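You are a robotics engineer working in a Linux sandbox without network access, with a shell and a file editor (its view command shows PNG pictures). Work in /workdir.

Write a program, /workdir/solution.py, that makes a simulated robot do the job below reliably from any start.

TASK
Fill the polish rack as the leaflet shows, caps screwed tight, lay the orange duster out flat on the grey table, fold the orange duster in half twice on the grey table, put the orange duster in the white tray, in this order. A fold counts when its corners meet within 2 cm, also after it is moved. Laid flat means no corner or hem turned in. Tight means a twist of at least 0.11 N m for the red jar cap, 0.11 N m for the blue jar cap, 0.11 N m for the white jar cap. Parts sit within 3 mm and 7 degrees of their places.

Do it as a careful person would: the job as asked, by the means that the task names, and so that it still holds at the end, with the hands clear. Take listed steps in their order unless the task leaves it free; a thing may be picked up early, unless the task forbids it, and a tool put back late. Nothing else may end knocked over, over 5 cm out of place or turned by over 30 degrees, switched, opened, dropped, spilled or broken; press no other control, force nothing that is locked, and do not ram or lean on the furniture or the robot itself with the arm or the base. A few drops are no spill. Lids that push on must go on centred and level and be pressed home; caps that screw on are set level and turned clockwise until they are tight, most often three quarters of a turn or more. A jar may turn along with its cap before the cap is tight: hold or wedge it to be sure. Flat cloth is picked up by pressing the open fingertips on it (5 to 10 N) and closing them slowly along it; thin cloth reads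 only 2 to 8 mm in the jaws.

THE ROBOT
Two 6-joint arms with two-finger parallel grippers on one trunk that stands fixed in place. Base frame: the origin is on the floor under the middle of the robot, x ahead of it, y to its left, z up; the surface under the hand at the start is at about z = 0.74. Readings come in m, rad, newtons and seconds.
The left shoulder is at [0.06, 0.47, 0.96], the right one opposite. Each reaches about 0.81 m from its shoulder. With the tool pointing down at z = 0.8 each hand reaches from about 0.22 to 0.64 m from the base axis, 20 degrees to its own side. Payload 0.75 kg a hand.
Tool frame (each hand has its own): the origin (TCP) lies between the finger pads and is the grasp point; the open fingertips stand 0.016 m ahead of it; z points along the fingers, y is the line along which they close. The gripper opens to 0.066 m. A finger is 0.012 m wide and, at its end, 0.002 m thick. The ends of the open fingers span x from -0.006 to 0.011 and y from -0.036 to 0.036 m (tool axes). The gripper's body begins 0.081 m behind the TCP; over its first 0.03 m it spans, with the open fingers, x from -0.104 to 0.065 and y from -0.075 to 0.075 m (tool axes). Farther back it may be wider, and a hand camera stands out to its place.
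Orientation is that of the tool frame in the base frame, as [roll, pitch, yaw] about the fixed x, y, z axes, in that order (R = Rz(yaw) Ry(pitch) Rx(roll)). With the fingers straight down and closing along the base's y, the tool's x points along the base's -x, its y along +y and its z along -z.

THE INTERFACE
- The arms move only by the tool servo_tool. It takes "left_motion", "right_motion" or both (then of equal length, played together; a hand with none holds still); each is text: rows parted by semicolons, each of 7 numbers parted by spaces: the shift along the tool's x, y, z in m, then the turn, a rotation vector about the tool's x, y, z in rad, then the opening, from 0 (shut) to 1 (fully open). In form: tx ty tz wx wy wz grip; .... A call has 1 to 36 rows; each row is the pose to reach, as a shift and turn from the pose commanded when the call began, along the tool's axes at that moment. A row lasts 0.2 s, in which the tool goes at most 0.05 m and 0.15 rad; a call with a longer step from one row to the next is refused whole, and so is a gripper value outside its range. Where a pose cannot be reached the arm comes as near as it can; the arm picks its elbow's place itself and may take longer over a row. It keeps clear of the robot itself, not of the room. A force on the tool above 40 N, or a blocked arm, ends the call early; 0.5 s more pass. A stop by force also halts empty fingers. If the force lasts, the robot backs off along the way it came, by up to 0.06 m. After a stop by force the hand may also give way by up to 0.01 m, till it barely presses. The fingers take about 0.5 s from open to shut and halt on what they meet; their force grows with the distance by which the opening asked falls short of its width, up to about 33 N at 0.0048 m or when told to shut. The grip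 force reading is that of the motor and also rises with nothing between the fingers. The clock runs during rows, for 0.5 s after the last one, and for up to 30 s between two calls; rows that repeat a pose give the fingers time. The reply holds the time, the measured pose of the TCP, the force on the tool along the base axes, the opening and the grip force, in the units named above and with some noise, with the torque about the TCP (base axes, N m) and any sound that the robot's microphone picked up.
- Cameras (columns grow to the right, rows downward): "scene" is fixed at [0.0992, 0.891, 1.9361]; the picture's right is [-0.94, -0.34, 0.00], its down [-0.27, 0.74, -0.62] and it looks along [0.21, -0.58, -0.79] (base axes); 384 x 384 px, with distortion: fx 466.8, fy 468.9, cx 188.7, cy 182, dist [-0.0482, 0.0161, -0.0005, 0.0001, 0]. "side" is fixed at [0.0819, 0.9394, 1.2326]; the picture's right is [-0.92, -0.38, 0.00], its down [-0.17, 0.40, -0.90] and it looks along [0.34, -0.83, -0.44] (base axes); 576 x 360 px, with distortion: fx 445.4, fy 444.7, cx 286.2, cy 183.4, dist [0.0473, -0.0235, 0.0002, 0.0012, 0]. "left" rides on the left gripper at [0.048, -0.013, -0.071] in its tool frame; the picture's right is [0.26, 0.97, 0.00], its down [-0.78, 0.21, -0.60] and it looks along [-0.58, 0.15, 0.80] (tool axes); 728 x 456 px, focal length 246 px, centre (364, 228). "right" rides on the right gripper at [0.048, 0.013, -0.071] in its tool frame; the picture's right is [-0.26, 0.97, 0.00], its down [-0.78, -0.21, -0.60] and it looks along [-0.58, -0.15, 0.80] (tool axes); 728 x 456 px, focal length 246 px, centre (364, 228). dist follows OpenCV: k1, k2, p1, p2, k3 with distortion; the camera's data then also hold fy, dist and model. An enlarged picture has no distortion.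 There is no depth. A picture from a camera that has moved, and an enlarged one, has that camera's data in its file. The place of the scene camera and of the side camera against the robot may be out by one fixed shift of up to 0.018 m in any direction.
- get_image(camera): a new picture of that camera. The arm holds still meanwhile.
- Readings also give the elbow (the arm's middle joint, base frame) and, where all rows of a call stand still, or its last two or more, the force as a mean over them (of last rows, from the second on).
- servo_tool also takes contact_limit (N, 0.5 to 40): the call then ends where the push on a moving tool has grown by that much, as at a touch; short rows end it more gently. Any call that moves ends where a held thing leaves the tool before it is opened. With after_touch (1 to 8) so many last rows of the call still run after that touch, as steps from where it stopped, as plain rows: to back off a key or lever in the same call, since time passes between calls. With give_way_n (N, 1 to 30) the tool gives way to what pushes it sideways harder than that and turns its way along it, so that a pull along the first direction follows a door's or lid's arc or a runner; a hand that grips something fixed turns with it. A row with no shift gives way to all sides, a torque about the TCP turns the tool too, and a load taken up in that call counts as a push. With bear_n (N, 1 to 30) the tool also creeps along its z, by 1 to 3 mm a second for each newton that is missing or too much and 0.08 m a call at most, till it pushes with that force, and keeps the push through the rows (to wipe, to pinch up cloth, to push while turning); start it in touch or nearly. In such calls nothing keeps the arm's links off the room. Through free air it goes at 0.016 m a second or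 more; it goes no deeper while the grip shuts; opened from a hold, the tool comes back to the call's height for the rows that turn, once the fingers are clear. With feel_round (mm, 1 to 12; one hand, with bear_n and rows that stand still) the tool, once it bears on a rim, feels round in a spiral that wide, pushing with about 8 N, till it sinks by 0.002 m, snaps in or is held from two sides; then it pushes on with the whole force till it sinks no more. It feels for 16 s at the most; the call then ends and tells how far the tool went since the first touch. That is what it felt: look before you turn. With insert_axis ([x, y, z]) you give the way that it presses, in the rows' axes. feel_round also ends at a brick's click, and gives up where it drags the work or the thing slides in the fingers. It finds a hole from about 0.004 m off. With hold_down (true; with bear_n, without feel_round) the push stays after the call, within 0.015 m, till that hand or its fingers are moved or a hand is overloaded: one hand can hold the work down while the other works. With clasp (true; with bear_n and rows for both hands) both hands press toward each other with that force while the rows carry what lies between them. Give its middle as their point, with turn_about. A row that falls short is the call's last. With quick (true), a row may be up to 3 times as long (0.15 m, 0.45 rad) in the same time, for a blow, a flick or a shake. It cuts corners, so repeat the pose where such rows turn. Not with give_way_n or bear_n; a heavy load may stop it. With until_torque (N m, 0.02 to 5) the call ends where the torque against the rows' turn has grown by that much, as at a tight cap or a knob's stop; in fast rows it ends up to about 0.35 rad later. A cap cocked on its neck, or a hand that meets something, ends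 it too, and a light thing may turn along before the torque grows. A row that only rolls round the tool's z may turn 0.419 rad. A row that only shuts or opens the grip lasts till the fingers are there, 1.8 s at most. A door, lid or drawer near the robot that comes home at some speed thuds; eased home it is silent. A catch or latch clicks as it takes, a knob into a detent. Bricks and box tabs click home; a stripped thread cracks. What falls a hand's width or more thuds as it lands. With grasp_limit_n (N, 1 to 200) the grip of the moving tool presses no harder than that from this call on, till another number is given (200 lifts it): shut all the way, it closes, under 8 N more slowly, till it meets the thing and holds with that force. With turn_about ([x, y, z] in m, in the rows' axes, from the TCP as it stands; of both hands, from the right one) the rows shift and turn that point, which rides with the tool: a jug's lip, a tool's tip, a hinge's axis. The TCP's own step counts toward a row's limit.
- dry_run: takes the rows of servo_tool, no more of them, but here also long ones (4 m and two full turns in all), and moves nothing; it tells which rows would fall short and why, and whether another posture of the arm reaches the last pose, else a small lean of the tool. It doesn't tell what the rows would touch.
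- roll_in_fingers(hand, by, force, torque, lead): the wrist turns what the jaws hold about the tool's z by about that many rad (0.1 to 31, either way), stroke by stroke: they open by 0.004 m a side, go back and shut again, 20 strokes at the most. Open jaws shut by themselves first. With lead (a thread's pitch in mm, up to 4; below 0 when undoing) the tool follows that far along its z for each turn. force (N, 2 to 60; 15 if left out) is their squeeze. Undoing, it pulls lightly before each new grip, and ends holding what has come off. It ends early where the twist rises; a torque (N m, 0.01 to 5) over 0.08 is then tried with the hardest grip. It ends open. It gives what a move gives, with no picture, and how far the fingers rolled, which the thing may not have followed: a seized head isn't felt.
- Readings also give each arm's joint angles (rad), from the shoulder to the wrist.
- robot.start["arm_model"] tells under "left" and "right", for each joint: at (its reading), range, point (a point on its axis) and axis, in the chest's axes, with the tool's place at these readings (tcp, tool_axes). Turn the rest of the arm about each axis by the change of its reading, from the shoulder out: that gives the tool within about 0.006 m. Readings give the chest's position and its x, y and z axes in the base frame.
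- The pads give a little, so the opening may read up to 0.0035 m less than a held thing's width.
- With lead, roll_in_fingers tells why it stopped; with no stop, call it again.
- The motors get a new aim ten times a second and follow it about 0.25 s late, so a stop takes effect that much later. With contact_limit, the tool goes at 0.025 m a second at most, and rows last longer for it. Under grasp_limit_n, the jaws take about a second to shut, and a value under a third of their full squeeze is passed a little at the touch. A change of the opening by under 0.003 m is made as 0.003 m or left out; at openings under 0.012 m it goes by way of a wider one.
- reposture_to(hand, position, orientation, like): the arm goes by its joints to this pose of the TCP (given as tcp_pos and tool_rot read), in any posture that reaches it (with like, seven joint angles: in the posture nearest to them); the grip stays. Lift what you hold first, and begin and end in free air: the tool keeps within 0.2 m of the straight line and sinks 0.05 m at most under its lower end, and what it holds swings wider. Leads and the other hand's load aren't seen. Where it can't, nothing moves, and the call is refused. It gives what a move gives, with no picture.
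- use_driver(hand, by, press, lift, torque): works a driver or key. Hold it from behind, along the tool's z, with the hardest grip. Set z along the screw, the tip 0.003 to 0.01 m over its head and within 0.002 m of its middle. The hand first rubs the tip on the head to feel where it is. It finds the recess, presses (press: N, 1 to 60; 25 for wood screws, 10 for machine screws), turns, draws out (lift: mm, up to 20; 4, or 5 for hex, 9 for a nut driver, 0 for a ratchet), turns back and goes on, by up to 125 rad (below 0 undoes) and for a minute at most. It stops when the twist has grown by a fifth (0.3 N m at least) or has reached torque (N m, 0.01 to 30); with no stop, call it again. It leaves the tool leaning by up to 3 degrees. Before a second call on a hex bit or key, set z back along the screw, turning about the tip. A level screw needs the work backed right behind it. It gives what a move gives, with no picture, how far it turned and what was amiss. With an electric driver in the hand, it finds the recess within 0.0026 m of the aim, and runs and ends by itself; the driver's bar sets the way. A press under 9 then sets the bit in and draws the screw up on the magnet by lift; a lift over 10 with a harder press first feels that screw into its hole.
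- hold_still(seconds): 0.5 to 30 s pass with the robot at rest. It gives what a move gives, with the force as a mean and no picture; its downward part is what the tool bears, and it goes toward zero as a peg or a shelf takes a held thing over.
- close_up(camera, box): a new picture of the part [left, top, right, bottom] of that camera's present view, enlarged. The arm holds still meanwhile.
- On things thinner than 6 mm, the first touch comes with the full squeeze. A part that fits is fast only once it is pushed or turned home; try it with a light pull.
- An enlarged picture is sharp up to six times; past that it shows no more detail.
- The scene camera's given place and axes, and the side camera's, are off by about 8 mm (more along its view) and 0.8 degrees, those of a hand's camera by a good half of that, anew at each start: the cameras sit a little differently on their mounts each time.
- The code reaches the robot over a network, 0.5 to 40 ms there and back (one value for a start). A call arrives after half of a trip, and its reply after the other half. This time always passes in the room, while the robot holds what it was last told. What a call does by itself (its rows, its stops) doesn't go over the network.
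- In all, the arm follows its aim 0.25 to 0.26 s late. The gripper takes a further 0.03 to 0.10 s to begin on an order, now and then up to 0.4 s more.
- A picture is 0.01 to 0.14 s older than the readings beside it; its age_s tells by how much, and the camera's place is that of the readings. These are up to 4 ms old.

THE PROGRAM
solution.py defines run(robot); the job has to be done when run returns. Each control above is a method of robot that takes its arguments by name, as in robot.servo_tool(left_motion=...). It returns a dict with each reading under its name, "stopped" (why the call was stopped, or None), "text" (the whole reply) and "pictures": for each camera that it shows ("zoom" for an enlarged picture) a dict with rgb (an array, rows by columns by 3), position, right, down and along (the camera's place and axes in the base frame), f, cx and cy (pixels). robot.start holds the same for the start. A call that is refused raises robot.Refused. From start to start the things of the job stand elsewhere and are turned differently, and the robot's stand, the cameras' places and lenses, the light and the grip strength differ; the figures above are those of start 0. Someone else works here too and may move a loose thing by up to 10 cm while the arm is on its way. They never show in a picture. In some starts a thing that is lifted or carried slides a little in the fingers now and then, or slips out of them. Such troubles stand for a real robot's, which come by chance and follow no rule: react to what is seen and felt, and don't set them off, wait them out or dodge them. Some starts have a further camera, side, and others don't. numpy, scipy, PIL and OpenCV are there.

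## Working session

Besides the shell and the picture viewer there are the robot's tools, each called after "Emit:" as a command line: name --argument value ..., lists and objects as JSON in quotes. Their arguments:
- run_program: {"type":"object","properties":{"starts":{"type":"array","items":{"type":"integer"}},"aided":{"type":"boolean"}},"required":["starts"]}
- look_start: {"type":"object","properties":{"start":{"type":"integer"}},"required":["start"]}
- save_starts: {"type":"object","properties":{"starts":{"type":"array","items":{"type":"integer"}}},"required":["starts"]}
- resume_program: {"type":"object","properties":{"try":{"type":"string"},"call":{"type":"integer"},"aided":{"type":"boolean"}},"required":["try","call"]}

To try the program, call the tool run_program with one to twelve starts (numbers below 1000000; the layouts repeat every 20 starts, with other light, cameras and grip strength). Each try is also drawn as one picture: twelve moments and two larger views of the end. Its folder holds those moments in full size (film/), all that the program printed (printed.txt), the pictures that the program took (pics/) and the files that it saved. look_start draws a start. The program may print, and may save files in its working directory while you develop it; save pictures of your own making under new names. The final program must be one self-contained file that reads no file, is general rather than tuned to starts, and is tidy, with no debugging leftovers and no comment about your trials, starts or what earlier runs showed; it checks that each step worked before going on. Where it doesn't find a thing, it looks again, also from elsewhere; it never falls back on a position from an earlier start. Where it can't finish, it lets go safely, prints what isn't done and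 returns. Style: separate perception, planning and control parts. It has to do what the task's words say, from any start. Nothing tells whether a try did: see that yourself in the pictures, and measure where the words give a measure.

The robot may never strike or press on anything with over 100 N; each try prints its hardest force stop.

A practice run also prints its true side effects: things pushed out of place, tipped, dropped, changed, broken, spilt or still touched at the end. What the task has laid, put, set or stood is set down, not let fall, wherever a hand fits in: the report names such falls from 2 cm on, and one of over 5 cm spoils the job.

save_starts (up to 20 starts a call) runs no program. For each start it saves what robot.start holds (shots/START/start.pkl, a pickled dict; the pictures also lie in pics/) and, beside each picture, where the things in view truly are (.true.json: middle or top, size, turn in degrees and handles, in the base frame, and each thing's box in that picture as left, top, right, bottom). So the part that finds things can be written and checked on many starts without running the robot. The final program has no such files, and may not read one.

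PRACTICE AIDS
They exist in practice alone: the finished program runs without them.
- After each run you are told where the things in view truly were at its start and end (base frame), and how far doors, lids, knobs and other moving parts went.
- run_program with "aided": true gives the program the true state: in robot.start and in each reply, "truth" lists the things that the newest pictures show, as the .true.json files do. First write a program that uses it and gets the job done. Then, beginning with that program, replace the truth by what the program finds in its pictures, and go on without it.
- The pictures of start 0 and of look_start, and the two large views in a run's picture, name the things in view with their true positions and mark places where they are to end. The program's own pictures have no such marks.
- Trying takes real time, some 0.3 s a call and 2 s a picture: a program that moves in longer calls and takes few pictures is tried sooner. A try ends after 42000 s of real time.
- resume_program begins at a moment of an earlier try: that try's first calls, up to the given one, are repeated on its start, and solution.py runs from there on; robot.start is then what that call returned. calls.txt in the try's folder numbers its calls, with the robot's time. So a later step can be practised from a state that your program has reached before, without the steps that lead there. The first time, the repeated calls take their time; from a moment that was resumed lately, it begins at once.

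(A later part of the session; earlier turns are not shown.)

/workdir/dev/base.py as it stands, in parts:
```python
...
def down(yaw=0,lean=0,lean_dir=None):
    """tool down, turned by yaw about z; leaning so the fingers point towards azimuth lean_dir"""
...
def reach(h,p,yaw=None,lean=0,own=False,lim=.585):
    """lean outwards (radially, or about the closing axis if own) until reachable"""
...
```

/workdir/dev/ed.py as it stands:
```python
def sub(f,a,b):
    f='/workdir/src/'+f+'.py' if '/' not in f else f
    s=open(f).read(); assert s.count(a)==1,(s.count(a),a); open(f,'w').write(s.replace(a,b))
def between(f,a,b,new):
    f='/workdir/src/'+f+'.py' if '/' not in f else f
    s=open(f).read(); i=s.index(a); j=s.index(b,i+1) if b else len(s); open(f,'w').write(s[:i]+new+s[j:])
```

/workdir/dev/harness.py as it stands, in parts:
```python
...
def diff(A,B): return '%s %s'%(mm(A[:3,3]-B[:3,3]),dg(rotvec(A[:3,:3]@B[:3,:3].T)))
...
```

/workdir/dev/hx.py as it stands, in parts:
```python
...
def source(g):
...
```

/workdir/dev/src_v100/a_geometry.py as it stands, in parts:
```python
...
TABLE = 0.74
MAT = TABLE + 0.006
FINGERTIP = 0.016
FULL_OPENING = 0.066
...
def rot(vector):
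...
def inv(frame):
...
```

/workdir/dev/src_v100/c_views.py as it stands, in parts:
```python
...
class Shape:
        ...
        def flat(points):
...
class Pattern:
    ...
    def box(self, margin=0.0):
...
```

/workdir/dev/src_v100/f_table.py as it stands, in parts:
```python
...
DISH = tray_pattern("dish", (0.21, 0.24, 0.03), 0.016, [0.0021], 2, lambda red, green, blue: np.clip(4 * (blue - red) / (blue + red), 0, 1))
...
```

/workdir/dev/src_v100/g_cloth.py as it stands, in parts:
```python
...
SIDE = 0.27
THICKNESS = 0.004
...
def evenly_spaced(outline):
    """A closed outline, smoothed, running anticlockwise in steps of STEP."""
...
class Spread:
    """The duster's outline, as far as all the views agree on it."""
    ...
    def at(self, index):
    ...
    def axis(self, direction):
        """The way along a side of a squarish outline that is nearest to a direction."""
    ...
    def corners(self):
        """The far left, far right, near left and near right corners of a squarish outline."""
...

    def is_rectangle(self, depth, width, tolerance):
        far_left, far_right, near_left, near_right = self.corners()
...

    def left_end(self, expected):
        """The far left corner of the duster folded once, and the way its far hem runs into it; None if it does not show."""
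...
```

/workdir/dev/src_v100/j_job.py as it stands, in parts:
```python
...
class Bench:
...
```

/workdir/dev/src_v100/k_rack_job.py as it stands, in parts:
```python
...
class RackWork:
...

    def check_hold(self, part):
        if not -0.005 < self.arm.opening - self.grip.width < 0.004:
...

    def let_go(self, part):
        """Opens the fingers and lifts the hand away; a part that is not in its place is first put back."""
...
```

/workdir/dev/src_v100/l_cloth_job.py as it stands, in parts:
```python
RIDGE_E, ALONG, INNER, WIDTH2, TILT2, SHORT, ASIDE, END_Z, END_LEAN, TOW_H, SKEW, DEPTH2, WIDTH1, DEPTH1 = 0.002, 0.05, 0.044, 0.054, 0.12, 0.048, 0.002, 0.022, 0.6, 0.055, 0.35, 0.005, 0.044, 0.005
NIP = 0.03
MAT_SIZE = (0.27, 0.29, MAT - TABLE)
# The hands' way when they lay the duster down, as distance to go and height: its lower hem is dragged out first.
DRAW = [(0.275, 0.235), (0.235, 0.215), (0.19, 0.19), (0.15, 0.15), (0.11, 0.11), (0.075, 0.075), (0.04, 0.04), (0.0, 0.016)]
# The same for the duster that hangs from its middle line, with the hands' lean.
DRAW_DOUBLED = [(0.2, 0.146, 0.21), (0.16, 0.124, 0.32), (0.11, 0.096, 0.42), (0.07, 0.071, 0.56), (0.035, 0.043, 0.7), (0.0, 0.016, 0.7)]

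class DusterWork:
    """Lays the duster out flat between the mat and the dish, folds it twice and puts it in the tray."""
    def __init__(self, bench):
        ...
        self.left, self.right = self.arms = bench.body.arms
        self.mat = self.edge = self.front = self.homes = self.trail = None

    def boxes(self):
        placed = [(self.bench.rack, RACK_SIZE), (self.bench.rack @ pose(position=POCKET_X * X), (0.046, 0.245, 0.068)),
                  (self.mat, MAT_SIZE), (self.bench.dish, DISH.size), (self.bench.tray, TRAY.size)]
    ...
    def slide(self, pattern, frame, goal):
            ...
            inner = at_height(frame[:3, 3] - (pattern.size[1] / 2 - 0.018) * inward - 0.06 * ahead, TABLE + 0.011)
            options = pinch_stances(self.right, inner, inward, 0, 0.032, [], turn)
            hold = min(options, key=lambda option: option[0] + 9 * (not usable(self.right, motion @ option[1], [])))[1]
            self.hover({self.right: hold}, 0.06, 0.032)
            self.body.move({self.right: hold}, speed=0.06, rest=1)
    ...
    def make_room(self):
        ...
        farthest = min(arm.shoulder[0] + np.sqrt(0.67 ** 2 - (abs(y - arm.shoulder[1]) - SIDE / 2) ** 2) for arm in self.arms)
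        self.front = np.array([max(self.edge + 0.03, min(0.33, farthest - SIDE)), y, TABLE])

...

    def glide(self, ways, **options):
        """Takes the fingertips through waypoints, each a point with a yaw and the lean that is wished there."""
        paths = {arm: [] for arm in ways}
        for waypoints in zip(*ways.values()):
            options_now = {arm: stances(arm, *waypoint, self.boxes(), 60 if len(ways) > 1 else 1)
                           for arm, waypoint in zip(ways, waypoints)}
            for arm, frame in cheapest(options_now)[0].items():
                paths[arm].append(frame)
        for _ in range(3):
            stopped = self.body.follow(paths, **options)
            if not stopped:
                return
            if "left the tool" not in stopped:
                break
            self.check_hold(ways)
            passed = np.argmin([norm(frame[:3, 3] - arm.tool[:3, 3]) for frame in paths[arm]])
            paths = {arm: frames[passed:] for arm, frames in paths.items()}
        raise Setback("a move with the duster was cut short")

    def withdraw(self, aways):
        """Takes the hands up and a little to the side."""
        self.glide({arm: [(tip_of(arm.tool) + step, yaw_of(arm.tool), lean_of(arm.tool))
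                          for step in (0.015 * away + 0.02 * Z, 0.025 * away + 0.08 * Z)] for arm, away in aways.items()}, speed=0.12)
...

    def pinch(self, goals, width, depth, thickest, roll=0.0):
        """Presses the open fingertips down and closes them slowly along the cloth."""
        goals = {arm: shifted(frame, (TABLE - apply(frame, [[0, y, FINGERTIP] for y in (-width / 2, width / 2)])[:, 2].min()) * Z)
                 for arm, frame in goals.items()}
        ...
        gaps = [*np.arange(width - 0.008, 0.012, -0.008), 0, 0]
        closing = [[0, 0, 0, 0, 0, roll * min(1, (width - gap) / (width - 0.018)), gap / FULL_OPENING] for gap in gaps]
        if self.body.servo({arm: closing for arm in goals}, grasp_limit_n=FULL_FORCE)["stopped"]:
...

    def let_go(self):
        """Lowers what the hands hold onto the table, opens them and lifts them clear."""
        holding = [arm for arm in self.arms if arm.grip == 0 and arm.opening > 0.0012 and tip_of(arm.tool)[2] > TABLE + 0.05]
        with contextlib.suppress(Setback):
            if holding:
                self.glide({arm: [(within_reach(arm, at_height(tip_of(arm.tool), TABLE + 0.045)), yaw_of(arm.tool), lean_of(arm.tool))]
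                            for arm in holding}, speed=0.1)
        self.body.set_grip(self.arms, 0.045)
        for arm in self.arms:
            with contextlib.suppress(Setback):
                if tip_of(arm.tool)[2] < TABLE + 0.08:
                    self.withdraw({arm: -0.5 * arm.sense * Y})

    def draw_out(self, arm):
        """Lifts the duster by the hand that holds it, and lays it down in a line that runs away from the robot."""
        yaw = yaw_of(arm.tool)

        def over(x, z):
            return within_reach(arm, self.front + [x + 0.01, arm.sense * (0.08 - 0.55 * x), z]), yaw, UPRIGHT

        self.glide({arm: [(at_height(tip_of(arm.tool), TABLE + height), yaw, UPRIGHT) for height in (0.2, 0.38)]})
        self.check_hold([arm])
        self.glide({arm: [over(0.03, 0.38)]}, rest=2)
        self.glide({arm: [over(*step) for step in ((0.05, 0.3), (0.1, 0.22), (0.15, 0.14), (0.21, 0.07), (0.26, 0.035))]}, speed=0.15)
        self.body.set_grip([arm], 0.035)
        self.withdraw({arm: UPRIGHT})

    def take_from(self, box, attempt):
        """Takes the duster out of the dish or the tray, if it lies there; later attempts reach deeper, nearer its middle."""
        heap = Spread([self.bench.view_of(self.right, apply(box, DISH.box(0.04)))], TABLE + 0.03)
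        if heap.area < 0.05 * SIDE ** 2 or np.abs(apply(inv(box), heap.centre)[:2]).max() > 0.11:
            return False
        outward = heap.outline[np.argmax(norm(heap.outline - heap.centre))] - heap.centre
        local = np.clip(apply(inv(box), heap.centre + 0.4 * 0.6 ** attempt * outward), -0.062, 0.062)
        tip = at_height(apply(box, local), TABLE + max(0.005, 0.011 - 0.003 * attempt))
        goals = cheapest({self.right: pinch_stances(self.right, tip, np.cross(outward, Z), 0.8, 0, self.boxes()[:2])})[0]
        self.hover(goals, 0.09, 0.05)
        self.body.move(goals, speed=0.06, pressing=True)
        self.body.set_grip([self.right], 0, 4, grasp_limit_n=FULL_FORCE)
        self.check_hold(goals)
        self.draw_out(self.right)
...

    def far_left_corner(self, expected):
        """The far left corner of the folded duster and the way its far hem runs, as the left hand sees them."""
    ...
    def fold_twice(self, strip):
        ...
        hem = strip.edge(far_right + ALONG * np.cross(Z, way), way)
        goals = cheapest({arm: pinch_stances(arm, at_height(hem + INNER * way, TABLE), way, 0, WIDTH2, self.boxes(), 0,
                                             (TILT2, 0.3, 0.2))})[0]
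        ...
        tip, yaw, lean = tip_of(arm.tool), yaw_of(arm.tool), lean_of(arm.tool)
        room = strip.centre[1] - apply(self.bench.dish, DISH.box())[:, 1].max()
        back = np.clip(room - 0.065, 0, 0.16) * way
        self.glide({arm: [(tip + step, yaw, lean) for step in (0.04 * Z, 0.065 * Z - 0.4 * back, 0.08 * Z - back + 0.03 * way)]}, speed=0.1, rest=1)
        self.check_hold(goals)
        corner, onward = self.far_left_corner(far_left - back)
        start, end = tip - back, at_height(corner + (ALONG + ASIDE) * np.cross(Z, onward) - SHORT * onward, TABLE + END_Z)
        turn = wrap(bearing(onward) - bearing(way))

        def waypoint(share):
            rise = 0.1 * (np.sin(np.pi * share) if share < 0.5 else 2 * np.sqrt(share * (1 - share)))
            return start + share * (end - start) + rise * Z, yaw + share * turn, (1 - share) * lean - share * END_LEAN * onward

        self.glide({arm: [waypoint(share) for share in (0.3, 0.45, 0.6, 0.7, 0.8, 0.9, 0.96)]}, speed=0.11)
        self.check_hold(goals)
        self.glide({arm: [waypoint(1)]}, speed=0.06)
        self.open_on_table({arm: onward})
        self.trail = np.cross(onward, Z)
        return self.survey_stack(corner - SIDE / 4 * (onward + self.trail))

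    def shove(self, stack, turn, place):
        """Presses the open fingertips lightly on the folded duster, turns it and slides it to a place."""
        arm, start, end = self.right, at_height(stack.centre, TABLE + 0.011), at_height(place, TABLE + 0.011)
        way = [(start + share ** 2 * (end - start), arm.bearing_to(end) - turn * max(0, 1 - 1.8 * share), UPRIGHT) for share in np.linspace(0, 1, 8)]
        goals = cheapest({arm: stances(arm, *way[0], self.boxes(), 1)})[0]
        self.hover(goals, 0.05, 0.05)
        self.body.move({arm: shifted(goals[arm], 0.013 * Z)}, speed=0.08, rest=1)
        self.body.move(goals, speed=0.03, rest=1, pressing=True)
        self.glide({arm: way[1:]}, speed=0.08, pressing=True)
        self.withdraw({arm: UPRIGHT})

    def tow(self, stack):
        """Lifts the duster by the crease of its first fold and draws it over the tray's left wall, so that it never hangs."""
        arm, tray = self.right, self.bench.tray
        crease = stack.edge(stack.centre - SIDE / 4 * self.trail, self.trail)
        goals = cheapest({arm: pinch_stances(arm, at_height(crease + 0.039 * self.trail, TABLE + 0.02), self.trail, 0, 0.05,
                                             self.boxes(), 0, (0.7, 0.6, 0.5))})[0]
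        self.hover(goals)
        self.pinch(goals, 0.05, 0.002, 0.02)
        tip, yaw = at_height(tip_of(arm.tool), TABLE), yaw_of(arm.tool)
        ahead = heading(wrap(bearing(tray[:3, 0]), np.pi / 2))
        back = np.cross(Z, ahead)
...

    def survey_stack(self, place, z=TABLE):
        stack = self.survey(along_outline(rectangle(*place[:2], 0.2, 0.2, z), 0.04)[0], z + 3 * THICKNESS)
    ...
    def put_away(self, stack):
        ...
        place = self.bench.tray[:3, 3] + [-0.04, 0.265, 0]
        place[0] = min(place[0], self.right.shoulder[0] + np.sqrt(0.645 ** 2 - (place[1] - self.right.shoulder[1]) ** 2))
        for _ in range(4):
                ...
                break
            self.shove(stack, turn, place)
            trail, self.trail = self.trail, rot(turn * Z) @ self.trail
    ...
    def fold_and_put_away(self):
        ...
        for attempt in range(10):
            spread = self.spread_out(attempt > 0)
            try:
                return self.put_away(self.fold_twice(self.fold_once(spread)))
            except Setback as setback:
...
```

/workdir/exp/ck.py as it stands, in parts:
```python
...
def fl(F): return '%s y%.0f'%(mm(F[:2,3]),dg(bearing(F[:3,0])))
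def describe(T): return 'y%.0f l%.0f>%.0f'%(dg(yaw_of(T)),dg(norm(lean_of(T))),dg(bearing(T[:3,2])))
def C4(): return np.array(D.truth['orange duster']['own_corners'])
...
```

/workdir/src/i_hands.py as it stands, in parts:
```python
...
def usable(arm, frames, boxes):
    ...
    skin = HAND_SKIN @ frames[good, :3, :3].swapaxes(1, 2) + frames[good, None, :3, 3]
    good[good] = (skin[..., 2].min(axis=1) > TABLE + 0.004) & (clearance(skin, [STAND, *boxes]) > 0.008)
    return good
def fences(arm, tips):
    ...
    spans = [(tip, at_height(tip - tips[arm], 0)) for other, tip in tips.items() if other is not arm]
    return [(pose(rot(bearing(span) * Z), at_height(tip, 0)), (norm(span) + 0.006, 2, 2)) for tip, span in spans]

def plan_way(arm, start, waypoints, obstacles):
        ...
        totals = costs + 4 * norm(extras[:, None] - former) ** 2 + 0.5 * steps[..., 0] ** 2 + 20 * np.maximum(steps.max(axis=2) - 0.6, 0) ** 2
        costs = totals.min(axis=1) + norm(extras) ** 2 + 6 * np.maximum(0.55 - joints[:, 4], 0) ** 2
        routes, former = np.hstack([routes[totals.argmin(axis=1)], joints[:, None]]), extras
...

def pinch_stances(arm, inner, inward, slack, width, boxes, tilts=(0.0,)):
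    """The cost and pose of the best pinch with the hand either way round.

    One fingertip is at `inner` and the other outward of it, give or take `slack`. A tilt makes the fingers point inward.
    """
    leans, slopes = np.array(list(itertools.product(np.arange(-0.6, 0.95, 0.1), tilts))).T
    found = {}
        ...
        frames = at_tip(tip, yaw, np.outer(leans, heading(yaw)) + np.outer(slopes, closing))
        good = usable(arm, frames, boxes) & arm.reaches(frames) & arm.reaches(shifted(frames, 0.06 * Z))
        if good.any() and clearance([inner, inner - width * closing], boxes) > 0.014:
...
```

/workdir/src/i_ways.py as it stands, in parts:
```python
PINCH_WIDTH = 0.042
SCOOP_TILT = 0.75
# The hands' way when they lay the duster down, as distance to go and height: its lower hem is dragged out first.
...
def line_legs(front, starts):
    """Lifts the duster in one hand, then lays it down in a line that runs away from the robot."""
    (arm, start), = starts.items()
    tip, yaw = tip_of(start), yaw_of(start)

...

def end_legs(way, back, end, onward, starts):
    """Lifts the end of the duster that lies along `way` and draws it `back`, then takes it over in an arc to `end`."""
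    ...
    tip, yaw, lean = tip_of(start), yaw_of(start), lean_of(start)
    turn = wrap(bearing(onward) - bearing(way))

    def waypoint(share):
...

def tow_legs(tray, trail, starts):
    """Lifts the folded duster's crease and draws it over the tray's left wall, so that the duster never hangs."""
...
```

```bash
cd /workdir && python - <<'E'
exec(open('/workdir/dev/ed.py').read())
sub('i_hands','def pinch_stances(arm, inner, inward, slack, width, boxes, tilts=(0.0,)):','def pinch_stances(arm, inner, inward, slack, width, boxes, tilts=(0.0,), motion=pose()):')
sub('i_hands','''A tilt makes the fingers point inward.
''','''A tilt makes the fingers point inward.
    The hand must be able to come from above, and to make the given motion afterwards.
''')
sub('i_hands','& arm.reaches(frames) & arm.reaches(shifted','& arm.reaches(motion @ frames) & arm.reaches(shifted')
between('i_ways','def end_legs','    (arm, start), = starts.items()\n    tip, yaw, lean','''def end_legs(way, back, corner, onward, starts):
    """Lifts the end of the duster that lies along `way` and draws it `back`, then takes it over to the other end's corner."""
''')
sub('i_ways','''    turn = wrap(bearing(onward) - bearing(way))
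''','''    end = at_height(corner + (ALONG + ASIDE) * np.cross(Z, onward) - SHORT * onward, TABLE + END_Z)
    turn = wrap(bearing(onward) - bearing(way))
''')
sub('i_ways','def tow_legs','''def shove_legs(turn, end, starts):
    """Turns the fingertips where they press, while they begin to slide to a point."""
    (arm, start), = starts.items()
    tip, yaw = at_height(tip_of(start), end[2]), yaw_of(start)
    return [{arm: [(tip + share ** 2 * (end - tip), yaw + turn * min(1, 1.8 * share), UPRIGHT) for share in np.arange(1, 8) / 7]}]


def tow_legs''')
sub('i_ways','PINCH_WIDTH = 0.042\n','''ALONG, INNER, WIDTH2, TILT2, SHORT, ASIDE, END_Z, END_LEAN, DEPTH2 = 0.05, 0.044, 0.054, 0.12, 0.048, 0.002, 0.022, 0.6, 0.005
SKEWS, ROLL1, SPACING, WIDTH1, DEPTH1 = (0.2, 0.2), 1, 0.105, 0.044, 0.005
PINCH_WIDTH = 0.042
''')
f='l_cloth_job'
between(f,'RIDGE_E, ALONG','class DusterWork','''MAT_SIZE = (0.27, 0.29, MAT - TABLE)


''')
sub(f,'''self.homes = self.trail = None
''','''self.homes = self.trail = None
        self.chance = np.random.default_rng(0)
''')
between(f,'            options = pinch_stances(self.right, inner, inward, 0, 0.032','            self.hover({self.right: hold}','''            hold = min(pinch_stances(self.right, inner, inward, 0, 0.032, [], motion=motion), key=lambda option: option[0])[1]
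''')
sub(f,'max(self.edge + 0.03, min(0.33','max(self.edge + 0.045, min(0.33')
between(f,'    def glide(self','    def withdraw','''    def glide(self, ways, **options):
        """Takes the fingertips through waypoints, and goes on after a slip if the hands still hold the duster."""
        routes = {arm: route for arm, (_, route) in plan_ways({arm: arm.tool for arm in ways}, ways, self.boxes()).items()}
        if any(route is None for route in routes.values()):
            raise Setback("the hands cannot go their way")
        for _ in range(3):
            stopped = self.body.trace(routes, **options)
            if not stopped:
                return
            if "left the tool" not in stopped:
                break
            self.check_hold(ways)
            passed = np.argmin(sum(norm(route - arm.joints) for arm, route in routes.items()))
            routes = {arm: route[passed:] for arm, route in routes.items()}
        raise Setback("a move with the duster was cut short")

    def carry(self, legs, speed):
        for leg in legs:
            self.check_hold(leg)
            self.glide(leg, speed=speed, rest=2)

''')
between(f,'    def pinch(self','        goals = {arm: shifted(frame, (TABLE','''    def pinch(self, goals, width, depth, thickest, rolls=(0.0, 0.0)):
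        """Presses the open fingertips down and closes them slowly along the cloth; returns the hands' poses."""
        self.hover(goals)
''')
between(f,'        closing = [[0, 0, 0, 0, 0, roll','    def check_hold','''        closing = {arm: [[0, 0, 0, 0, 0, roll * min(1, (width - gap) / (width - 0.018)), gap / FULL_OPENING] for gap in gaps]
                   for arm, roll in zip(goals, rolls)}
        if self.body.servo(closing, grasp_limit_n=FULL_FORCE)["stopped"]:
            self.body.set_grip(list(goals), 0)
        self.check_hold(goals, thickest)
        return {arm: arm.tool for arm in goals}

''')
between(f,'    def let_go(self','    def far_left_corner','''    def let_go(self):
        """Lowers what the hands hold onto the free part of the table, opens them and lifts them clear."""
        holding = [arm for arm in self.arms if arm.grip == 0 and arm.opening > 0.0012 and tip_of(arm.tool)[2] > TABLE + 0.05]
        places = {arm: self.front + [0.14, -0.1 * arm.sense, 0] for arm in holding}
        with contextlib.suppress(Setback):
            if holding:
                self.glide({arm: [(at_height(place, z), easy_yaw(arm, yaw_of(arm.tool), place), UPRIGHT)
                                  for z in (tip_of(arm.tool)[2], TABLE + 0.045)] for arm, place in places.items()}, speed=0.12)
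        self.body.set_grip(self.arms, 0.045)
        for arm in self.arms:
            with contextlib.suppress(Setback):
                if tip_of(arm.tool)[2] < TABLE + 0.08:
                    self.withdraw({arm: -0.5 * arm.sense * Y})

    def open_on_table(self, aways, rise=0.004, opening=0.035):
        """Opens the hands that have laid the duster down, and draws them away."""
        self.body.move({arm: shifted(arm.tool, rise * Z) for arm in aways}, speed=0.02, grip=opening / FULL_OPENING, rest=2)
        self.withdraw(aways)

    def draw_out(self, arm):
        """Lifts the duster by the one hand that holds it, and lays it down in a line."""
        self.carry(line_legs(self.front, {arm: arm.tool}), 0.17)
        self.open_on_table({arm: UPRIGHT})

    def take_from(self, box, attempt):
        """Takes the duster out of the dish or the tray, if it lies there; later attempts reach deeper, nearer its middle."""
        heap = Spread([self.bench.view_of(self.right, apply(box, DISH.box(0.04)))], TABLE + 0.03)
        if heap.area < 0.05 * SIDE ** 2 or np.abs(apply(inv(box), heap.centre)[:2]).max() > 0.11:
            return False
        outward = heap.outline[np.argmax(norm(heap.outline - heap.centre))] - heap.centre
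        local = np.clip(apply(inv(box), heap.centre + 0.4 * 0.6 ** attempt * outward), -0.062, 0.062)
        tip = at_height(apply(box, local), TABLE + max(0.005, 0.011 - 0.003 * attempt))
        options = pinch_stances(self.right, tip, np.cross(outward, Z), 0.8, 0, self.boxes()[:2])
        goals = {self.right: min(options, key=lambda option: option[0])[1]}
        self.hover(goals, 0.09, 0.05)
        self.body.move(goals, speed=0.06, pressing=True)
        self.body.set_grip([self.right], 0, 4, grasp_limit_n=FULL_FORCE)
        self.draw_out(self.right)
        return True

    def shake_open(self, spread, misses):
        """Pinches the top layer with one hand, so that any folds fall open, and draws the duster out from there."""
        indices, likeness = spread.tips()
        tips = spread.at(indices[np.argsort(misses * self.chance.random(len(indices)) - likeness)])
        places = [spread.centre + share * (tip - spread.centre) for share in (self.chance.uniform(0.45, 0.7), 0.3) for tip in tips]
        pile = min(0.016, THICKNESS * SIDE ** 2 / spread.area)
        for place in filter(spread.covers, [*places, spread.centre]):
            arm = min(self.arms, key=lambda arm: norm(arm.shoulder - place))
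            inward = heading(bearing(spread.centre - place) + misses * self.chance.uniform(-1, 1))
            try:
                options = pinch_stances(arm, at_height(place + PINCH_WIDTH / 2 * inward, TABLE), inward, 1.0, PINCH_WIDTH, self.boxes())
            except Setback:
                continue
            self.pinch({arm: min(options, key=lambda option: option[0])[1]}, PINCH_WIDTH, min(0.006, 0.01 + 0.002 * misses - pile), 0.04)
            return self.draw_out(arm)
        raise Setback("the duster lies out of reach")

    def lay_by_hem(self, spread, misses):
        """Lifts the duster by a hem in both hands, lets it hang out, and draws it onto the table; tells whether it could."""
        for options, length, offset in hem_pinches(self.arms, spread, self.boxes())[misses:misses + 4]:
            legs_from = functools.partial(hem_legs, self.front, length, offset)
            try:
                goals = choose_hold(options, legs_from, self.boxes())
            except Setback:
                continue
            self.carry(legs_from(self.pinch(goals, PINCH_WIDTH, 0.005, 0.014)), 0.13)
            self.open_on_table({arm: -heading(0.2 * arm.sense) for arm in goals})
            return True
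        return False

    def crease_place(self):
        """Where the crease of the first fold is laid."""
        return np.array([max(0.34, self.edge + 0.045), self.front[1] + 0.028, TABLE])

    def ridge_hold(self, spread):
        """The poses that pinch up the duster's middle line; None unless it lies flat on the bare table, within reach."""
        if not spread.is_flat() or clearance(spread.outline, self.boxes()) < 0.004 or spread.outline[:, 0].min() < self.edge:
            return None
        far_left, far_right, near_left, near_right = corners = spread.corners()
        leftward = unit(far_left + near_left - far_right - near_right)
        away = np.cross(leftward, Z)
        tips = {arm: at_height(corners.mean(axis=0) + 0.002 * away - SPACING * arm.sense * leftward, TABLE) for arm in self.arms}
        closings = {arm: rot(-skew * Z) @ away for arm, skew in zip(self.arms, SKEWS)}
        try:
            options = {arm: pinch_stances(arm, tips[arm] + WIDTH1 / 2 * closing, closing, 0, WIDTH1, self.boxes() + fences(arm, tips))
                       for arm, closing in closings.items()}
            return choose_hold(options, functools.partial(ridge_legs, self.crease_place()), self.boxes())
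        except Setback:
            return None

    def spread_out(self, folded):
        """Takes the duster from where it is and lays it out again and again; returns the hold for folding it, once it is flat."""
        boxes, misses, stalls, area = [self.bench.dish], 0, 0, 0.0
        for _ in range(60):
            try:
                if boxes and self.take_from(boxes[0], misses):
                    misses = 0
                boxes = []
                spread = self.survey()
                hold = self.ridge_hold(spread)
                if hold:
                    return hold
                stalls, area = (stalls + 1) * (abs(spread.area - area) < 0.04 * SIDE ** 2), spread.area
                boxes = [box for box in (self.bench.dish, self.bench.tray) if np.abs(apply(inv(box), spread.centre)[:2]).max() < 0.1]
                if boxes:
                    continue
                stuck = (folded and area < 0.7 * SIDE ** 2) or stalls >= (2 if area < 0.95 * SIDE ** 2 else 5)
                if stuck or not self.lay_by_hem(spread, misses):
                    self.shake_open(spread, misses)
                    folded, stalls = False, 0
                misses = 0
            except Setback as setback:
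                print(f"Trying again, as {setback}.")
                misses += 1
                self.let_go()
        raise Setback("the duster would not lie flat")

    def fold_once(self, hold):
        """Pinches up the middle line with both hands, so that the halves hang side by side, and lays them down."""
        crease = self.crease_place()
        self.carry(ridge_legs(crease, self.pinch(hold, WIDTH1, DEPTH1, 0.012, -ROLL1 * np.array(SKEWS))), 0.1)
        self.open_on_table({arm: -X for arm in hold})
        strip = self.survey(along_outline(rectangle(crease[0] + SIDE / 4, crease[1], 0.18, 0.3, TABLE), 0.05)[0], TABLE + 2 * THICKNESS)
        if not strip.is_rectangle(0.131, SIDE, 0.016):
            raise Setback("the first fold is not true")
        return strip

''')
between(f,'        goals = cheapest({arm: pinch_stances(arm, at_height(hem + INNER','    def survey_stack','''        room = strip.centre[1] - apply(self.bench.dish, DISH.box())[:, 1].max()
        back = np.clip(room - 0.065, 0, 0.16) * way
        legs_from = functools.partial(end_legs, way, back, far_left - back, way)
        options = {arm: pinch_stances(arm, at_height(hem + INNER * way, TABLE), way, 0, WIDTH2, self.boxes(), (TILT2, 0.3, 0.2))}
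        starts = self.pinch(choose_hold(options, legs_from, self.boxes()), WIDTH2, DEPTH2, 0.013)
        self.carry(legs_from(starts)[:1], 0.1)
        corner, onward = self.far_left_corner(far_left - back)
        self.carry(end_legs(way, back, corner, onward, starts)[1:], 0.1)
        self.open_on_table({arm: onward})
        self.trail = np.cross(onward, Z)
        return self.survey_stack(corner - SIDE / 4 * (onward + self.trail))

    def shove(self, start, turn, end, width=0.05):
        """Presses the open fingertips lightly on the folded duster, turns it and slides it to a place."""
        arm, legs_from = self.right, functools.partial(shove_legs, turn, end)
        options = {arm: pinch_stances(arm, start, heading(arm.bearing_to(end) - turn + np.pi / 2), 0, 0, self.boxes()[:3])}
        goals = choose_hold(options, legs_from, self.boxes())
        self.hover(goals, 0.05, width)
        self.body.move({arm: shifted(goals[arm], 0.013 * Z)}, speed=0.08, rest=1)
        self.body.move(goals, speed=0.03, rest=1, pressing=True)
        self.glide(legs_from(goals)[0], speed=0.08, rest=1, pressing=True)
        self.withdraw({arm: UPRIGHT})

    def scoop(self, frame, inward, width):
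        """Slides the lower fingertip along the table under a crease, while the upper one comes down on top."""
        arm, across = self.right, np.cos(SCOOP_TILT) * inward + np.sin(SCOOP_TILT) * Z
        self.hover({arm: frame}, 0.05, width)
        self.body.move({arm: shifted(frame, 0.012 * Z)}, speed=0.08, rest=1)
        self.body.line_up(arm, FINGERTIP * Z, tip_of(frame), -Z, 0.0015)
        self.body.move({arm: shifted(frame, -0.003 * Z)}, speed=0.04, rest=1, pressing=True)
        sliding = [(0.033 * share * inward - share * (width - 0.02) / 2 * across, width - share * (width - 0.02))
                   for share in np.minimum(np.arange(1, 9) / 7, 1)]
        for steps in (sliding, [(0.0055 * across, 0)] * 3):
            rows = [[*(shift @ frame[:3, :3]), 0, 0, 0, gap / FULL_OPENING] for shift, gap in steps]
            self.body.servo({arm: rows}, grasp_limit_n=FULL_FORCE)

    def tow(self, stack):
        """Scoops the duster up by the crease of its first fold, and draws it into the tray."""
        arm, width, legs_from = self.right, 0.056, functools.partial(tow_legs, self.bench.tray, self.trail)
        crease = at_height(stack.edge(stack.centre - SIDE / 4 * self.trail, self.trail), TABLE)
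        middle = crease - 0.008 * self.trail + width / 2 * (np.cos(SCOOP_TILT) * self.trail + np.sin(SCOOP_TILT) * Z)
        options = {arm: pinch_stances(arm, middle, self.trail, 0, 0, self.boxes(), (SCOOP_TILT,))}
        self.scoop(choose_hold(options, legs_from, self.boxes())[arm], self.trail, width)
        self.carry(legs_from({arm: arm.tool}), 0.06)
        self.trail = square_to(self.bench.tray, Y)
        self.open_on_table({arm: -self.trail}, 0.01, 0.04)

''')
sub(f,'self.shove(stack, turn, place)','self.shove(at_height(stack.centre, TABLE + 0.011), turn, at_height(place, TABLE + 0.011))')
sub(f,'''            spread = self.spread_out(attempt > 0)
            try:
                return self.put_away(self.fold_twice(self.fold_once(spread)))''','''            hold = self.spread_out(attempt > 0)
            try:
                return self.put_away(self.fold_twice(self.fold_once(hold)))''')
between('g_cloth','    def is_rectangle','    def left_end','''    def spans(self):
        """The lengths of the left, right, far and near sides, and of the diagonals."""
        far_left, far_right, near_left, near_right = self.corners()
        return norm([far_left - near_left, far_right - near_right, far_left - far_right, near_left - near_right,
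                     far_left - near_right, far_right - near_left])

    def is_rectangle(self, depth, width, tolerance):
        wanted = np.repeat([depth, width, np.hypot(depth, width)], 2)
        return not len(self.unseen) and np.all(np.abs(self.spans() - wanted) < tolerance) and self.area > 0.94 * depth * width

    def is_flat(self):
        """Whether all of the duster shows, with every corner out; the near hem may be a little wavy."""
        spans = self.spans()
        return (self.is_rectangle(SIDE, SIDE, 0.015) and self.area > 0.995 * SIDE ** 2 and spans[:3].min() > SIDE - 0.008
                and spans[4:].min() > np.sqrt(2) * SIDE - 0.012 and np.ptp(spans[4:]) < 0.014)

''')
E
cat > dev/t50.py <<'E'
"""offline check of the planner on recorded surveys"""
import sys,glob,os,time,collections; sys.path.insert(0,'/workdir/dev')
import hx; hx.source(globals())
def I(x): return np.round(np.asarray(x)*1000).astype(int).tolist()
log=[]
def play(s,routes,grip=None,**k):
    for a,r in routes.items():
        full=np.vstack([a.joints,r]); tips=np.array([tip_of(a.true_tool(q,a.errors)) for q in full])
        log.append((a.side,len(r),np.abs(np.diff(full,axis=0)).max(),r[:,4].min(),np.abs(r[:,3]).max(),np.abs(r[:,5]).max(),tips[:,2].min()-TABLE))
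        a.joints=r[-1]; a.reported=a.forward(r[-1])
        if grip is not None: a.grip=grip; a.opening=max(.005,grip*FULL_OPENING)
def servo(s,rows,**k):
    for a,t in rows.items(): a.grip=t[-1][6]; a.opening=max(.005,a.grip*FULL_OPENING); a.reported=a.reported@nudge(np.array(t[-1])); a.joints=a.inverse(a.reported)
    return {'stopped':None}
Body.play=play; Body.servo=servo
def load(f):
    V,C,w,stage,order,a=hx.load(f); w.chance=np.random.default_rng(0); w.front[0]=max(w.front[0],w.edge+.045); return V,C,w,stage
def summ():
    L=np.array([l[1:] for l in log]); r='rows %d step %.2f q4 %.2f q3 %.2f q5 %.2f'%(L[:,0].sum(),L[:,1].max(),L[:,2].min(),L[:,3].max(),L[:,4].max()); log.clear(); return r
if __name__=='__main__':
  fs=sorted(glob.glob('/workdir/runs/100_*/v/*s.spr')); res=collections.Counter(); t0=time.time()
  for f in fs[::int(sys.argv[1])]:
    V,C,w,stage=load(f)
    if stage!='spread': continue
    sp=Spread(V); t=time.time()
    try: ok=w.lay_by_hem(sp,0); r=summ() if ok else 'none'
    except Setback as e: r='X '+str(e); log.clear()
    res[r[:4]]+=1
    if r[:4]!='rows' or float(r.split()[5])<.3 or int(r.split()[1])>260 or sum(res.values())<4: print(f[-17:-12],f[-9:-5],round(sp.area/SIDE**2,2),len(sp.handle_pairs()),r,round(time.time()-t,1))
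  print(res,time.time()-t0)
E
python dev/t50.py 7
```

```text
rt520 0433 0.29 3 none 0.1
rt520 0604 1.02 14 rows 120 step 0.21 q4 0.55 q3 1.29 q5 1.01 3.0
rt520 0806 0.45 9 rows 132 step 0.21 q4 0.55 q3 1.28 q5 0.87 5.4
rt523 0900 0.16 4 none 0.1
rt523 1045 0.13 2 none 0.1
rt524 0419 0.33 5 none 0.1
rt526 0540 0.21 7 none 0.2
rt538 0530 0.31 9 none 0.1
Counter({'rows': 54, 'none': 6}) 198.46496152877808
```

```bash
cd /workdir && cat > dev/t51.py <<'E'
"""offline kinematic check of fold 1, fold 2, put away on recorded flat surveys"""
exec(open('/workdir/dev/t50.py').read().split("if __name__")[0])
def fake(w,points=None,z=TABLE):
    c=np.mean(points,0); e=np.ptp(points,axis=0); sp=Spread.__new__(Spread); d=(.14,.14) if abs(e[0]-e[1])<.02 else (.137,.27)
    sp.outline=evenly_spaced(np.vstack([along_outline(rectangle(*c[:2],*d,z),.002)[0]])); sp.centre=at_height(c,z); sp.area=d[0]*d[1]; sp.unseen=np.zeros((0,3)); return sp
DusterWork.survey=fake
def flc(w,e): w.body.move({w.left:vantage(w.left,e+rectangle(-0.06,-0.02,0.2,0.14,0),Y)}); w.body.move({w.left:parking(w.left)}); return e,Y
DusterWork.far_left_corner=flc
_slide=DusterWork.slide; goal=[None]
def slide(w,p,f,g): goal[0]=g; r=_slide(w,p,f,g); goal[0]=None; return r
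DusterWork.slide=slide
Bench.locate=lambda b,p,place: goal[0] if goal[0] is not None else getattr(b,p.name)
def describe(T): return 'y%.0f l%.0f>%.0f'%(np.degrees(yaw_of(T)),np.degrees(norm(lean_of(T))),np.degrees(bearing(T[:3,2])))
_o=DusterWork.open_on_table; ends=[]
def o(w,aw,*a): ends.extend(describe(x.tool) for x in aw); _o(w,aw,*a)
DusterWork.open_on_table=o
seen=collections.Counter()
for f in sorted(glob.glob('/workdir/runs/100_*/v/*s.spr')):
    V,C,w,stage=load(f)
    if stage!='spread' or seen[f[-17:-12]]>=int(sys.argv[1]): continue
    sp=Spread(V)
    if not sp.is_flat(): continue
    seen[f[-17:-12]]+=1; out=[f[-15:-12],f[-9:-5],I(w.front[:2]),I(sp.centre[:2]-w.front[:2]-[.135,0]),round(np.degrees(bearing(sp.axis(X))))]; ends.clear()
    try:
        h=w.ridge_hold(sp)
        if not h: raise Setback('no hold %.3f %.3f'%(clearance(sp.outline,w.boxes()),sp.outline[:,0].min()-w.edge))
        out+=[describe(T) for T in h.values()]; s=w.fold_once(h); out+=['|',summ()]; s=w.fold_twice(s); summ(); w.put_away(s); summ(); w.put_back()
    except Setback as e: out+=['X',e]
    log.clear(); print(*out,'END',*ends)
E
python dev/t51.py 2
```

```text
520 0520 [330, 8] [-2, 17] -2 y-102 l11>-102 y78 l11>78 | rows 130 step 0.22 q4 0.36 q3 1.85 q5 1.30 END y-90 l42>-17 y90 l42>17 y-0 l21>-49 y-6 l43>84
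520 0604 [330, 8] [-2, -5] 1 y-101 l11>-101 y79 l11>79 | rows 132 step 0.22 q4 0.36 q3 1.85 q5 1.30 END y-90 l42>-17 y90 l42>17 y-0 l21>-49 y-6 l43>84
521 0483 [330, 21] [-12, 21] 4 y83 l11>-97 y83 l11>83 | rows 144 step 0.23 q4 0.45 q3 1.48 q5 2.80 END y90 l13>-15 y90 l42>17 y0 l15>-51 y-6 l43>84
521 0531 [330, 21] [-6, -3] 0 y79 l6>-101 y79 l11>79 | rows 126 step 0.23 q4 0.45 q3 1.48 q5 2.80 END y90 l13>-15 y90 l42>17 y0 l15>-51 y-6 l43>84
522 0503 [351, -36] [-9, 6] 2 y-101 l11>-101 y79 l11>79 | rows 130 step 0.23 q4 0.37 q3 1.69 q5 1.24 END y-90 l42>-17 y90 l42>17 y-0 l27>-70 y-6 l36>68
522 0749 [351, -36] [-4, -11] -2 y-103 l11>-103 y77 l11>77 | rows 134 step 0.23 q4 0.37 q3 1.69 q5 1.25 END y-90 l42>-17 y90 l42>17 y-0 l27>-70 y-6 l36>68
523 0501 [334, -52] [5, 5] 1 y-100 l11>-100 y80 l11>80 | rows 134 step 0.23 q4 0.43 q3 1.82 q5 1.17 X the right hand cannot pinch at [ 0.6  -0.17  0.76] END y-90 l42>-17 y90 l42>17 y0 l23>-66
524 0676 [303, -96] [6, 8] 1 y-101 l11>-101 y79 l11>79 | rows 116 step 0.21 q4 0.37 q3 1.25 q5 1.19 END y-90 l38>-20 y90 l15>58 y-0 l30>-81 y-6 l43>84
524 1069 [303, -96] [-24, -19] -9 y-110 l17>-110 y70 l11>70 | rows 118 step 0.21 q4 0.37 q3 1.25 q5 1.27 END y-90 l38>-20 y90 l15>58 y-0 l30>-81 y-6 l43>84
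526 0606 [355, -30] [-23, 16] 5 y-96 l11>-96 y84 l11>84 | rows 126 step 0.22 q4 0.42 q3 1.65 q5 1.16 X the right hand cannot pinch at [ 0.58 -0.14  0.76] END y-90 l42>-17 y90 l42>17 y0 l21>-77
526 1099 [355, -30] [-44, 8] 8 X no hold 0.039 -0.019 END
529 0582 [347, -38] [-7, 2] 2 y-100 l11>-100 y80 l11>80 | rows 118 step 0.22 q4 0.41 q3 1.69 q5 1.16 X the right hand cannot pinch at [ 0.58 -0.14  0.76] END y-90 l42>-17 y90 l42>17 y-0 l21>-77
529 0818 [347, -38] [-33, 22] 7 X no hold 0.027 -0.005 END
531 0714 [339, -44] [-14, 15] 7 y-95 l11>-95 y85 l11>85 | rows 126 step 0.23 q4 0.40 q3 1.72 q5 1.26 END y-90 l42>-17 y90 l42>17 y0 l27>-70 y-6 l40>71
531 0860 [339, -44] [-23, 5] 2 y-100 l11>-100 y80 l11>80 | rows 134 step 0.23 q4 0.40 q3 1.72 q5 1.16 END y-90 l42>-17 y90 l42>17 y0 l27>-70 y-6 l40>71
533 0668 [346, -40] [-21, -28] -10 X no hold 0.018 -0.002 END
533 0685 [346, -40] [-9, -6] -2 y-104 l11>-104 y76 l11>76 | rows 122 step 0.23 q4 0.36 q3 1.68 q5 1.16 END y-90 l42>-17 y90 l42>17 y-0 l27>-70 y-6 l44>78
535 0524 [306, -93] [4, -24] -6 y-107 l34>-107 y73 l11>73 | rows 118 step 0.23 q4 0.44 q3 1.39 q5 1.47 END y-90 l42>-17 y90 l15>58 y-0 l30>-81 y-6 l39>77
535 0537 [306, -93] [3, -25] -5 y-107 l34>-107 y73 l11>73 | rows 118 step 0.23 q4 0.44 q3 1.39 q5 1.47 END y-90 l42>-17 y90 l15>58 y-0 l30>-81 y-6 l39>77
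538 0739 [345, -24] [-2, -5] -1 y78 l6>-102 y78 l11>78 | rows 142 step 0.23 q4 0.41 q3 1.64 q5 2.83 X the right hand cannot pinch at [ 0.57 -0.13  0.76] END y90 l18>-11 y90 l42>17 y0 l27>-70
538 0894 [345, -24] [-28, 5] 4 y83 l6>-97 y83 l11>83 | rows 116 step 0.23 q4 0.41 q3 1.64 q5 2.83 X the right hand cannot pinch at [ 0.57 -0.13  0.76] END y90 l18>-11 y90 l42>17 y0 l27>-70
539 0959 [330, 30] [6, 13] 4 X no hold 0.004 0.079 END
539 0977 [330, 30] [4, 14] 3 y81 l6>-99 y81 l11>81 | rows 118 step 0.22 q4 0.45 q3 1.18 q5 2.92 X the right hand cannot pinch at [ 0.53 -0.08  0.76] END y90 l18>-11 y90 l38>20 y-0 l15>-27
```

```bash
cd /workdir && cat > /tmp/t.py <<'E'
exec(open('/workdir/dev/t51.py').read().split("seen=coll")[0])
_ps=pinch_stances
def pinch_stances(arm,inner,inward,slack,width,boxes,tilts=(0.,),**k):
    try: r=_ps(arm,inner,inward,slack,width,boxes,tilts,**k); print(arm.side,[(round(c,2),describe(T)) for c,T in r]); return r
    except Setback:
        for half in(-1,1):
          for l in(-.2,0,.2):
            yaw=bearing(inward)+half*np.pi/2; T=at_tip(inner-width/2*inward,yaw,l*heading(yaw)+tilts[0]*inward); print(half,l,arm.solve(T),arm.solve(shifted(T,.06*Z))[2],[round(1000*clearance(apply(T,HAND_SKIN),[b])) for b in boxes],I(w.bench.tray[:2,3]),I(w.bench.dish[:2,3]))
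        raise
_pw=plan_ways
for f in ['538/v/0739s.spr','529/v/0582s.spr']:
    V,C,w,stage=load('/workdir/runs/100_start'+f); sp=Spread(V)
    def plan_ways(*a): r=_pw(*a); print('ways',[round(c,2) for c,_ in r.values()]); return r
    h=w.ridge_hold(sp); plan_ways=_pw
    try: w.put_away(w.fold_twice(w.fold_once(h)))
    except Setback as e: print(e)
E
python /tmp/t.py
```

```text
left [(np.float64(0.07), 'y-102 l11>-102'), (np.float64(0.12), 'y78 l6>-102')]
right [(np.float64(0.18), 'y-102 l11>78'), (np.float64(0.04), 'y78 l11>78')]
ways [np.float64(1.16), np.float64(0.89)]
ways [np.float64(0.79), np.float64(0.7)]
right [(np.float64(0.01), 'y-0 l7>90'), (np.float64(0.17), 'y180 l19>22')]
right [(np.float64(0.01), 'y4 l6>4'), (np.float64(0.38), 'y-176 l29>4')]
right [(np.float64(0.08), 'y-47 l6>133'), (np.float64(0.06), 'y133 l6>-47')]
-1 -0.2 [ 0.3   1.09  0.95  0.86  1.19 -0.03] 0.965228931253108 [329, 331, 310, 14, 3] [673, -342] [435, -342]
-1 0 [ 0.32  0.94  1.23  0.96  0.91 -0.23] 1.2419539395006793 [330, 332, 313, 7, 9] [673, -342] [435, -342]
-1 0.2 [ 0.35  0.85  1.45  1.17  0.66 -0.5 ] 1.4593030292167537 [327, 331, 310, 0, 11] [673, -342] [435, -342]
1 -0.2 [0.35 0.85 1.45 1.17 0.66 2.64] 1.4593030292167537 [327, 331, 310, 0, 11] [673, -342] [435, -342]
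1 0 [0.32 0.94 1.23 0.96 0.91 2.91] 1.2419539395006793 [330, 332, 313, 7, 9] [673, -342] [435, -342]
1 0.2 [0.3  1.09 0.95 0.86 1.19 3.11] 0.965228931253108 [329, 331, 310, 14, 3] [673, -342] [435, -342]
the right hand cannot pinch at [ 0.57 -0.13  0.76]
left [(np.float64(0.06), 'y-100 l11>-100'), (np.float64(0.14), 'y80 l6>-100')]
right [(np.float64(0.17), 'y-100 l6>80'), (np.float64(0.04), 'y80 l11>80')]
ways [np.float64(0.58), np.float64(0.8)]
ways [np.float64(0.68), np.float64(0.7)]
right [(np.float64(0.01), 'y-0 l7>90'), (np.float64(0.17), 'y180 l19>22')]
right [(np.float64(0.0), 'y-10 l0>170'), (np.float64(0.27), 'y170 l11>-10')]
right [(np.float64(0.08), 'y-48 l6>132'), (np.float64(0.06), 'y132 l6>-48')]
-1 -0.2 [0.3  1.16 0.79 0.84 1.28 0.04] 0.8084152356765437 [318, 320, 305, 13, 3] [688, -349] [449, -349]
-1 0 [ 0.32  1.    1.12  0.92  0.98 -0.17] 1.1319968877550115 [320, 321, 307, 7, 9] [688, -349] [449, -349]
-1 0.2 [ 0.35  0.89  1.36  1.1   0.71 -0.43] 1.369741587047556 [318, 320, 305, 0, 13] [688, -349] [449, -349]
1 -0.2 [0.35 0.89 1.36 1.1  0.71 2.72] 1.369741587047556 [318, 320, 305, 0, 13] [688, -349] [449, -349]
1 0 [0.32 1.   1.12 0.92 0.98 2.98] 1.1319968877550115 [320, 321, 307, 7, 9] [688, -349] [449, -349]
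1 0.2 [ 0.3   1.16  0.79  0.84  1.28 -3.1 ] 0.8084152356765437 [318, 320, 305, 13, 3] [688, -349] [449, -349]
the right hand cannot pinch at [ 0.58 -0.14  0.76]
```

```bash
cd /workdir && python - <<'E'
exec(open('/workdir/dev/ed.py').read())
sub('i_hands','[STAND, *boxes]) > 0.008','[STAND, *boxes]) > 0.005')
sub('i_hands','norm(span) + 0.006','norm(span) + 0.012')
sub('i_hands','costs = totals.min(axis=1) + norm(extras) ** 2 + 6 * np','costs = totals.min(axis=1) + (5 if tip[2] < TABLE + 0.05 else 1) * norm(extras) ** 2 + 4 * np')
sub('i_hands','(6.0,)','(10.0,)')
f='l_cloth_job'
sub(f,'(0.046, 0.245, 0.068)','(0.052, 0.25, 0.071)')
sub(f,'max(0.34, self.edge + 0.045)','max(0.36, self.edge + 0.045)')
sub(f,'np.sqrt(0.645 ** 2','np.sqrt(0.66 ** 2')
E
python dev/t51.py 1; grep -h "end \[" runs/094_*/out.txt runs/100_*/out.txt | cut -c1-90 | head -20
```

```text
520 0520 [330, 8] [-2, 17] -2 y-102 l11>-102 y78 l11>78 | rows 132 step 0.22 q4 0.36 q3 1.87 q5 1.28 END y-90 l42>-17 y90 l42>17 y0 l15>-51 y-6 l43>84
521 0483 [330, 21] [-12, 21] 4 y83 l11>-97 y83 l11>83 | rows 146 step 0.22 q4 0.30 q3 1.49 q5 2.90 END y90 l19>-25 y90 l42>17 y-0 l18>-40 y-6 l43>84
522 0503 [351, -36] [-9, 6] 2 y-101 l11>-101 y79 l11>79 | rows 132 step 0.23 q4 0.37 q3 1.69 q5 1.24 END y-90 l42>-17 y90 l42>17 y0 l21>-77 y-6 l36>68
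523 0501 [334, -52] [5, 5] 1 y-100 l11>-100 y80 l11>80 | rows 132 step 0.23 q4 0.42 q3 1.82 q5 1.17 X the right hand cannot pinch at [ 0.62 -0.17  0.76] END y-90 l42>-17 y90 l42>17 y0 l18>-60
524 0676 [303, -96] [6, 8] 1 y-101 l11>-101 y-101 l11>79 | rows 112 step 0.23 q4 0.33 q3 1.40 q5 2.81 END y-90 l42>-17 y-90 l19>25 y0 l25>-90 y-6 l43>84
526 0606 [355, -30] [-23, 16] 5 y-96 l11>-96 y84 l11>84 | rows 128 step 0.22 q4 0.42 q3 1.65 q5 1.15 END y-90 l42>-17 y90 l42>17 y0 l21>-77 y-6 l44>78
529 0582 [347, -38] [-7, 2] 2 y-100 l11>-100 y80 l11>80 | rows 120 step 0.22 q4 0.41 q3 1.70 q5 1.14 END y-90 l42>-17 y90 l42>17 y-0 l23>-66 y-6 l40>71
531 0714 [339, -44] [-14, 15] 7 y-95 l11>-95 y85 l11>85 | rows 124 step 0.23 q4 0.39 q3 1.73 q5 1.26 END y-90 l42>-17 y90 l42>17 y-0 l23>-66 y-6 l40>71
533 0668 [346, -40] [-21, -28] -10 X no hold 0.018 -0.002 END
535 0524 [306, -93] [4, -24] -6 y-107 l34>-107 y73 l11>73 | rows 124 step 0.23 q4 0.31 q3 2.05 q5 1.47 END y-90 l42>-17 y90 l42>17 y0 l26>-80 y-6 l39>77
538 0739 [345, -24] [-2, -5] -1 y-102 l11>-102 y78 l11>78 | rows 124 step 0.23 q4 0.33 q3 1.66 q5 1.28 END y-90 l42>-17 y90 l42>17 y0 l21>-77 y-6 l44>78
539 0959 [330, 30] [6, 13] 4 X no hold 0.004 0.079 END
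[171 433s/60] end [('y-90 l28>-37', 17, 3.1), ('y91 l19>63', 19, 4.1)]
[193 481s/166] end [('y3 l30>-86', 24, 5.8)]
[706 1334s/2461] end [('y-6 l30>-88', 19, 6.7)]
[748 1418s/2641] end [('y-6 l40>83', 37, 8.3)]
[1042 2387s/5369] end [('y-6 l25>-88', 22, 5.6)]
[1086 2486s/5576] end [('y-6 l41>78', 29, 7.0)]
[711 1522s/3274] end [('y-2 l26>-84', 21, 7.0)]
[763 1626s/3503] end [('y-6 l41>79', 31, 5.2)]
[939 2159s/4885] end [('y5 l26>-83', 22, 6.3)]
[969 2229s/5060] end [('y-5 l36>83', 32, 8.1)]
[940 2092s/4859] end [('y-4 l21>-85', 20, 4.3)]
[982 2182s/5040] end [('y-5 l40>85', 31, 8.2)]
[1021 2587s/6263] end [('y-5 l14>-59', 22, 5.3)]
```

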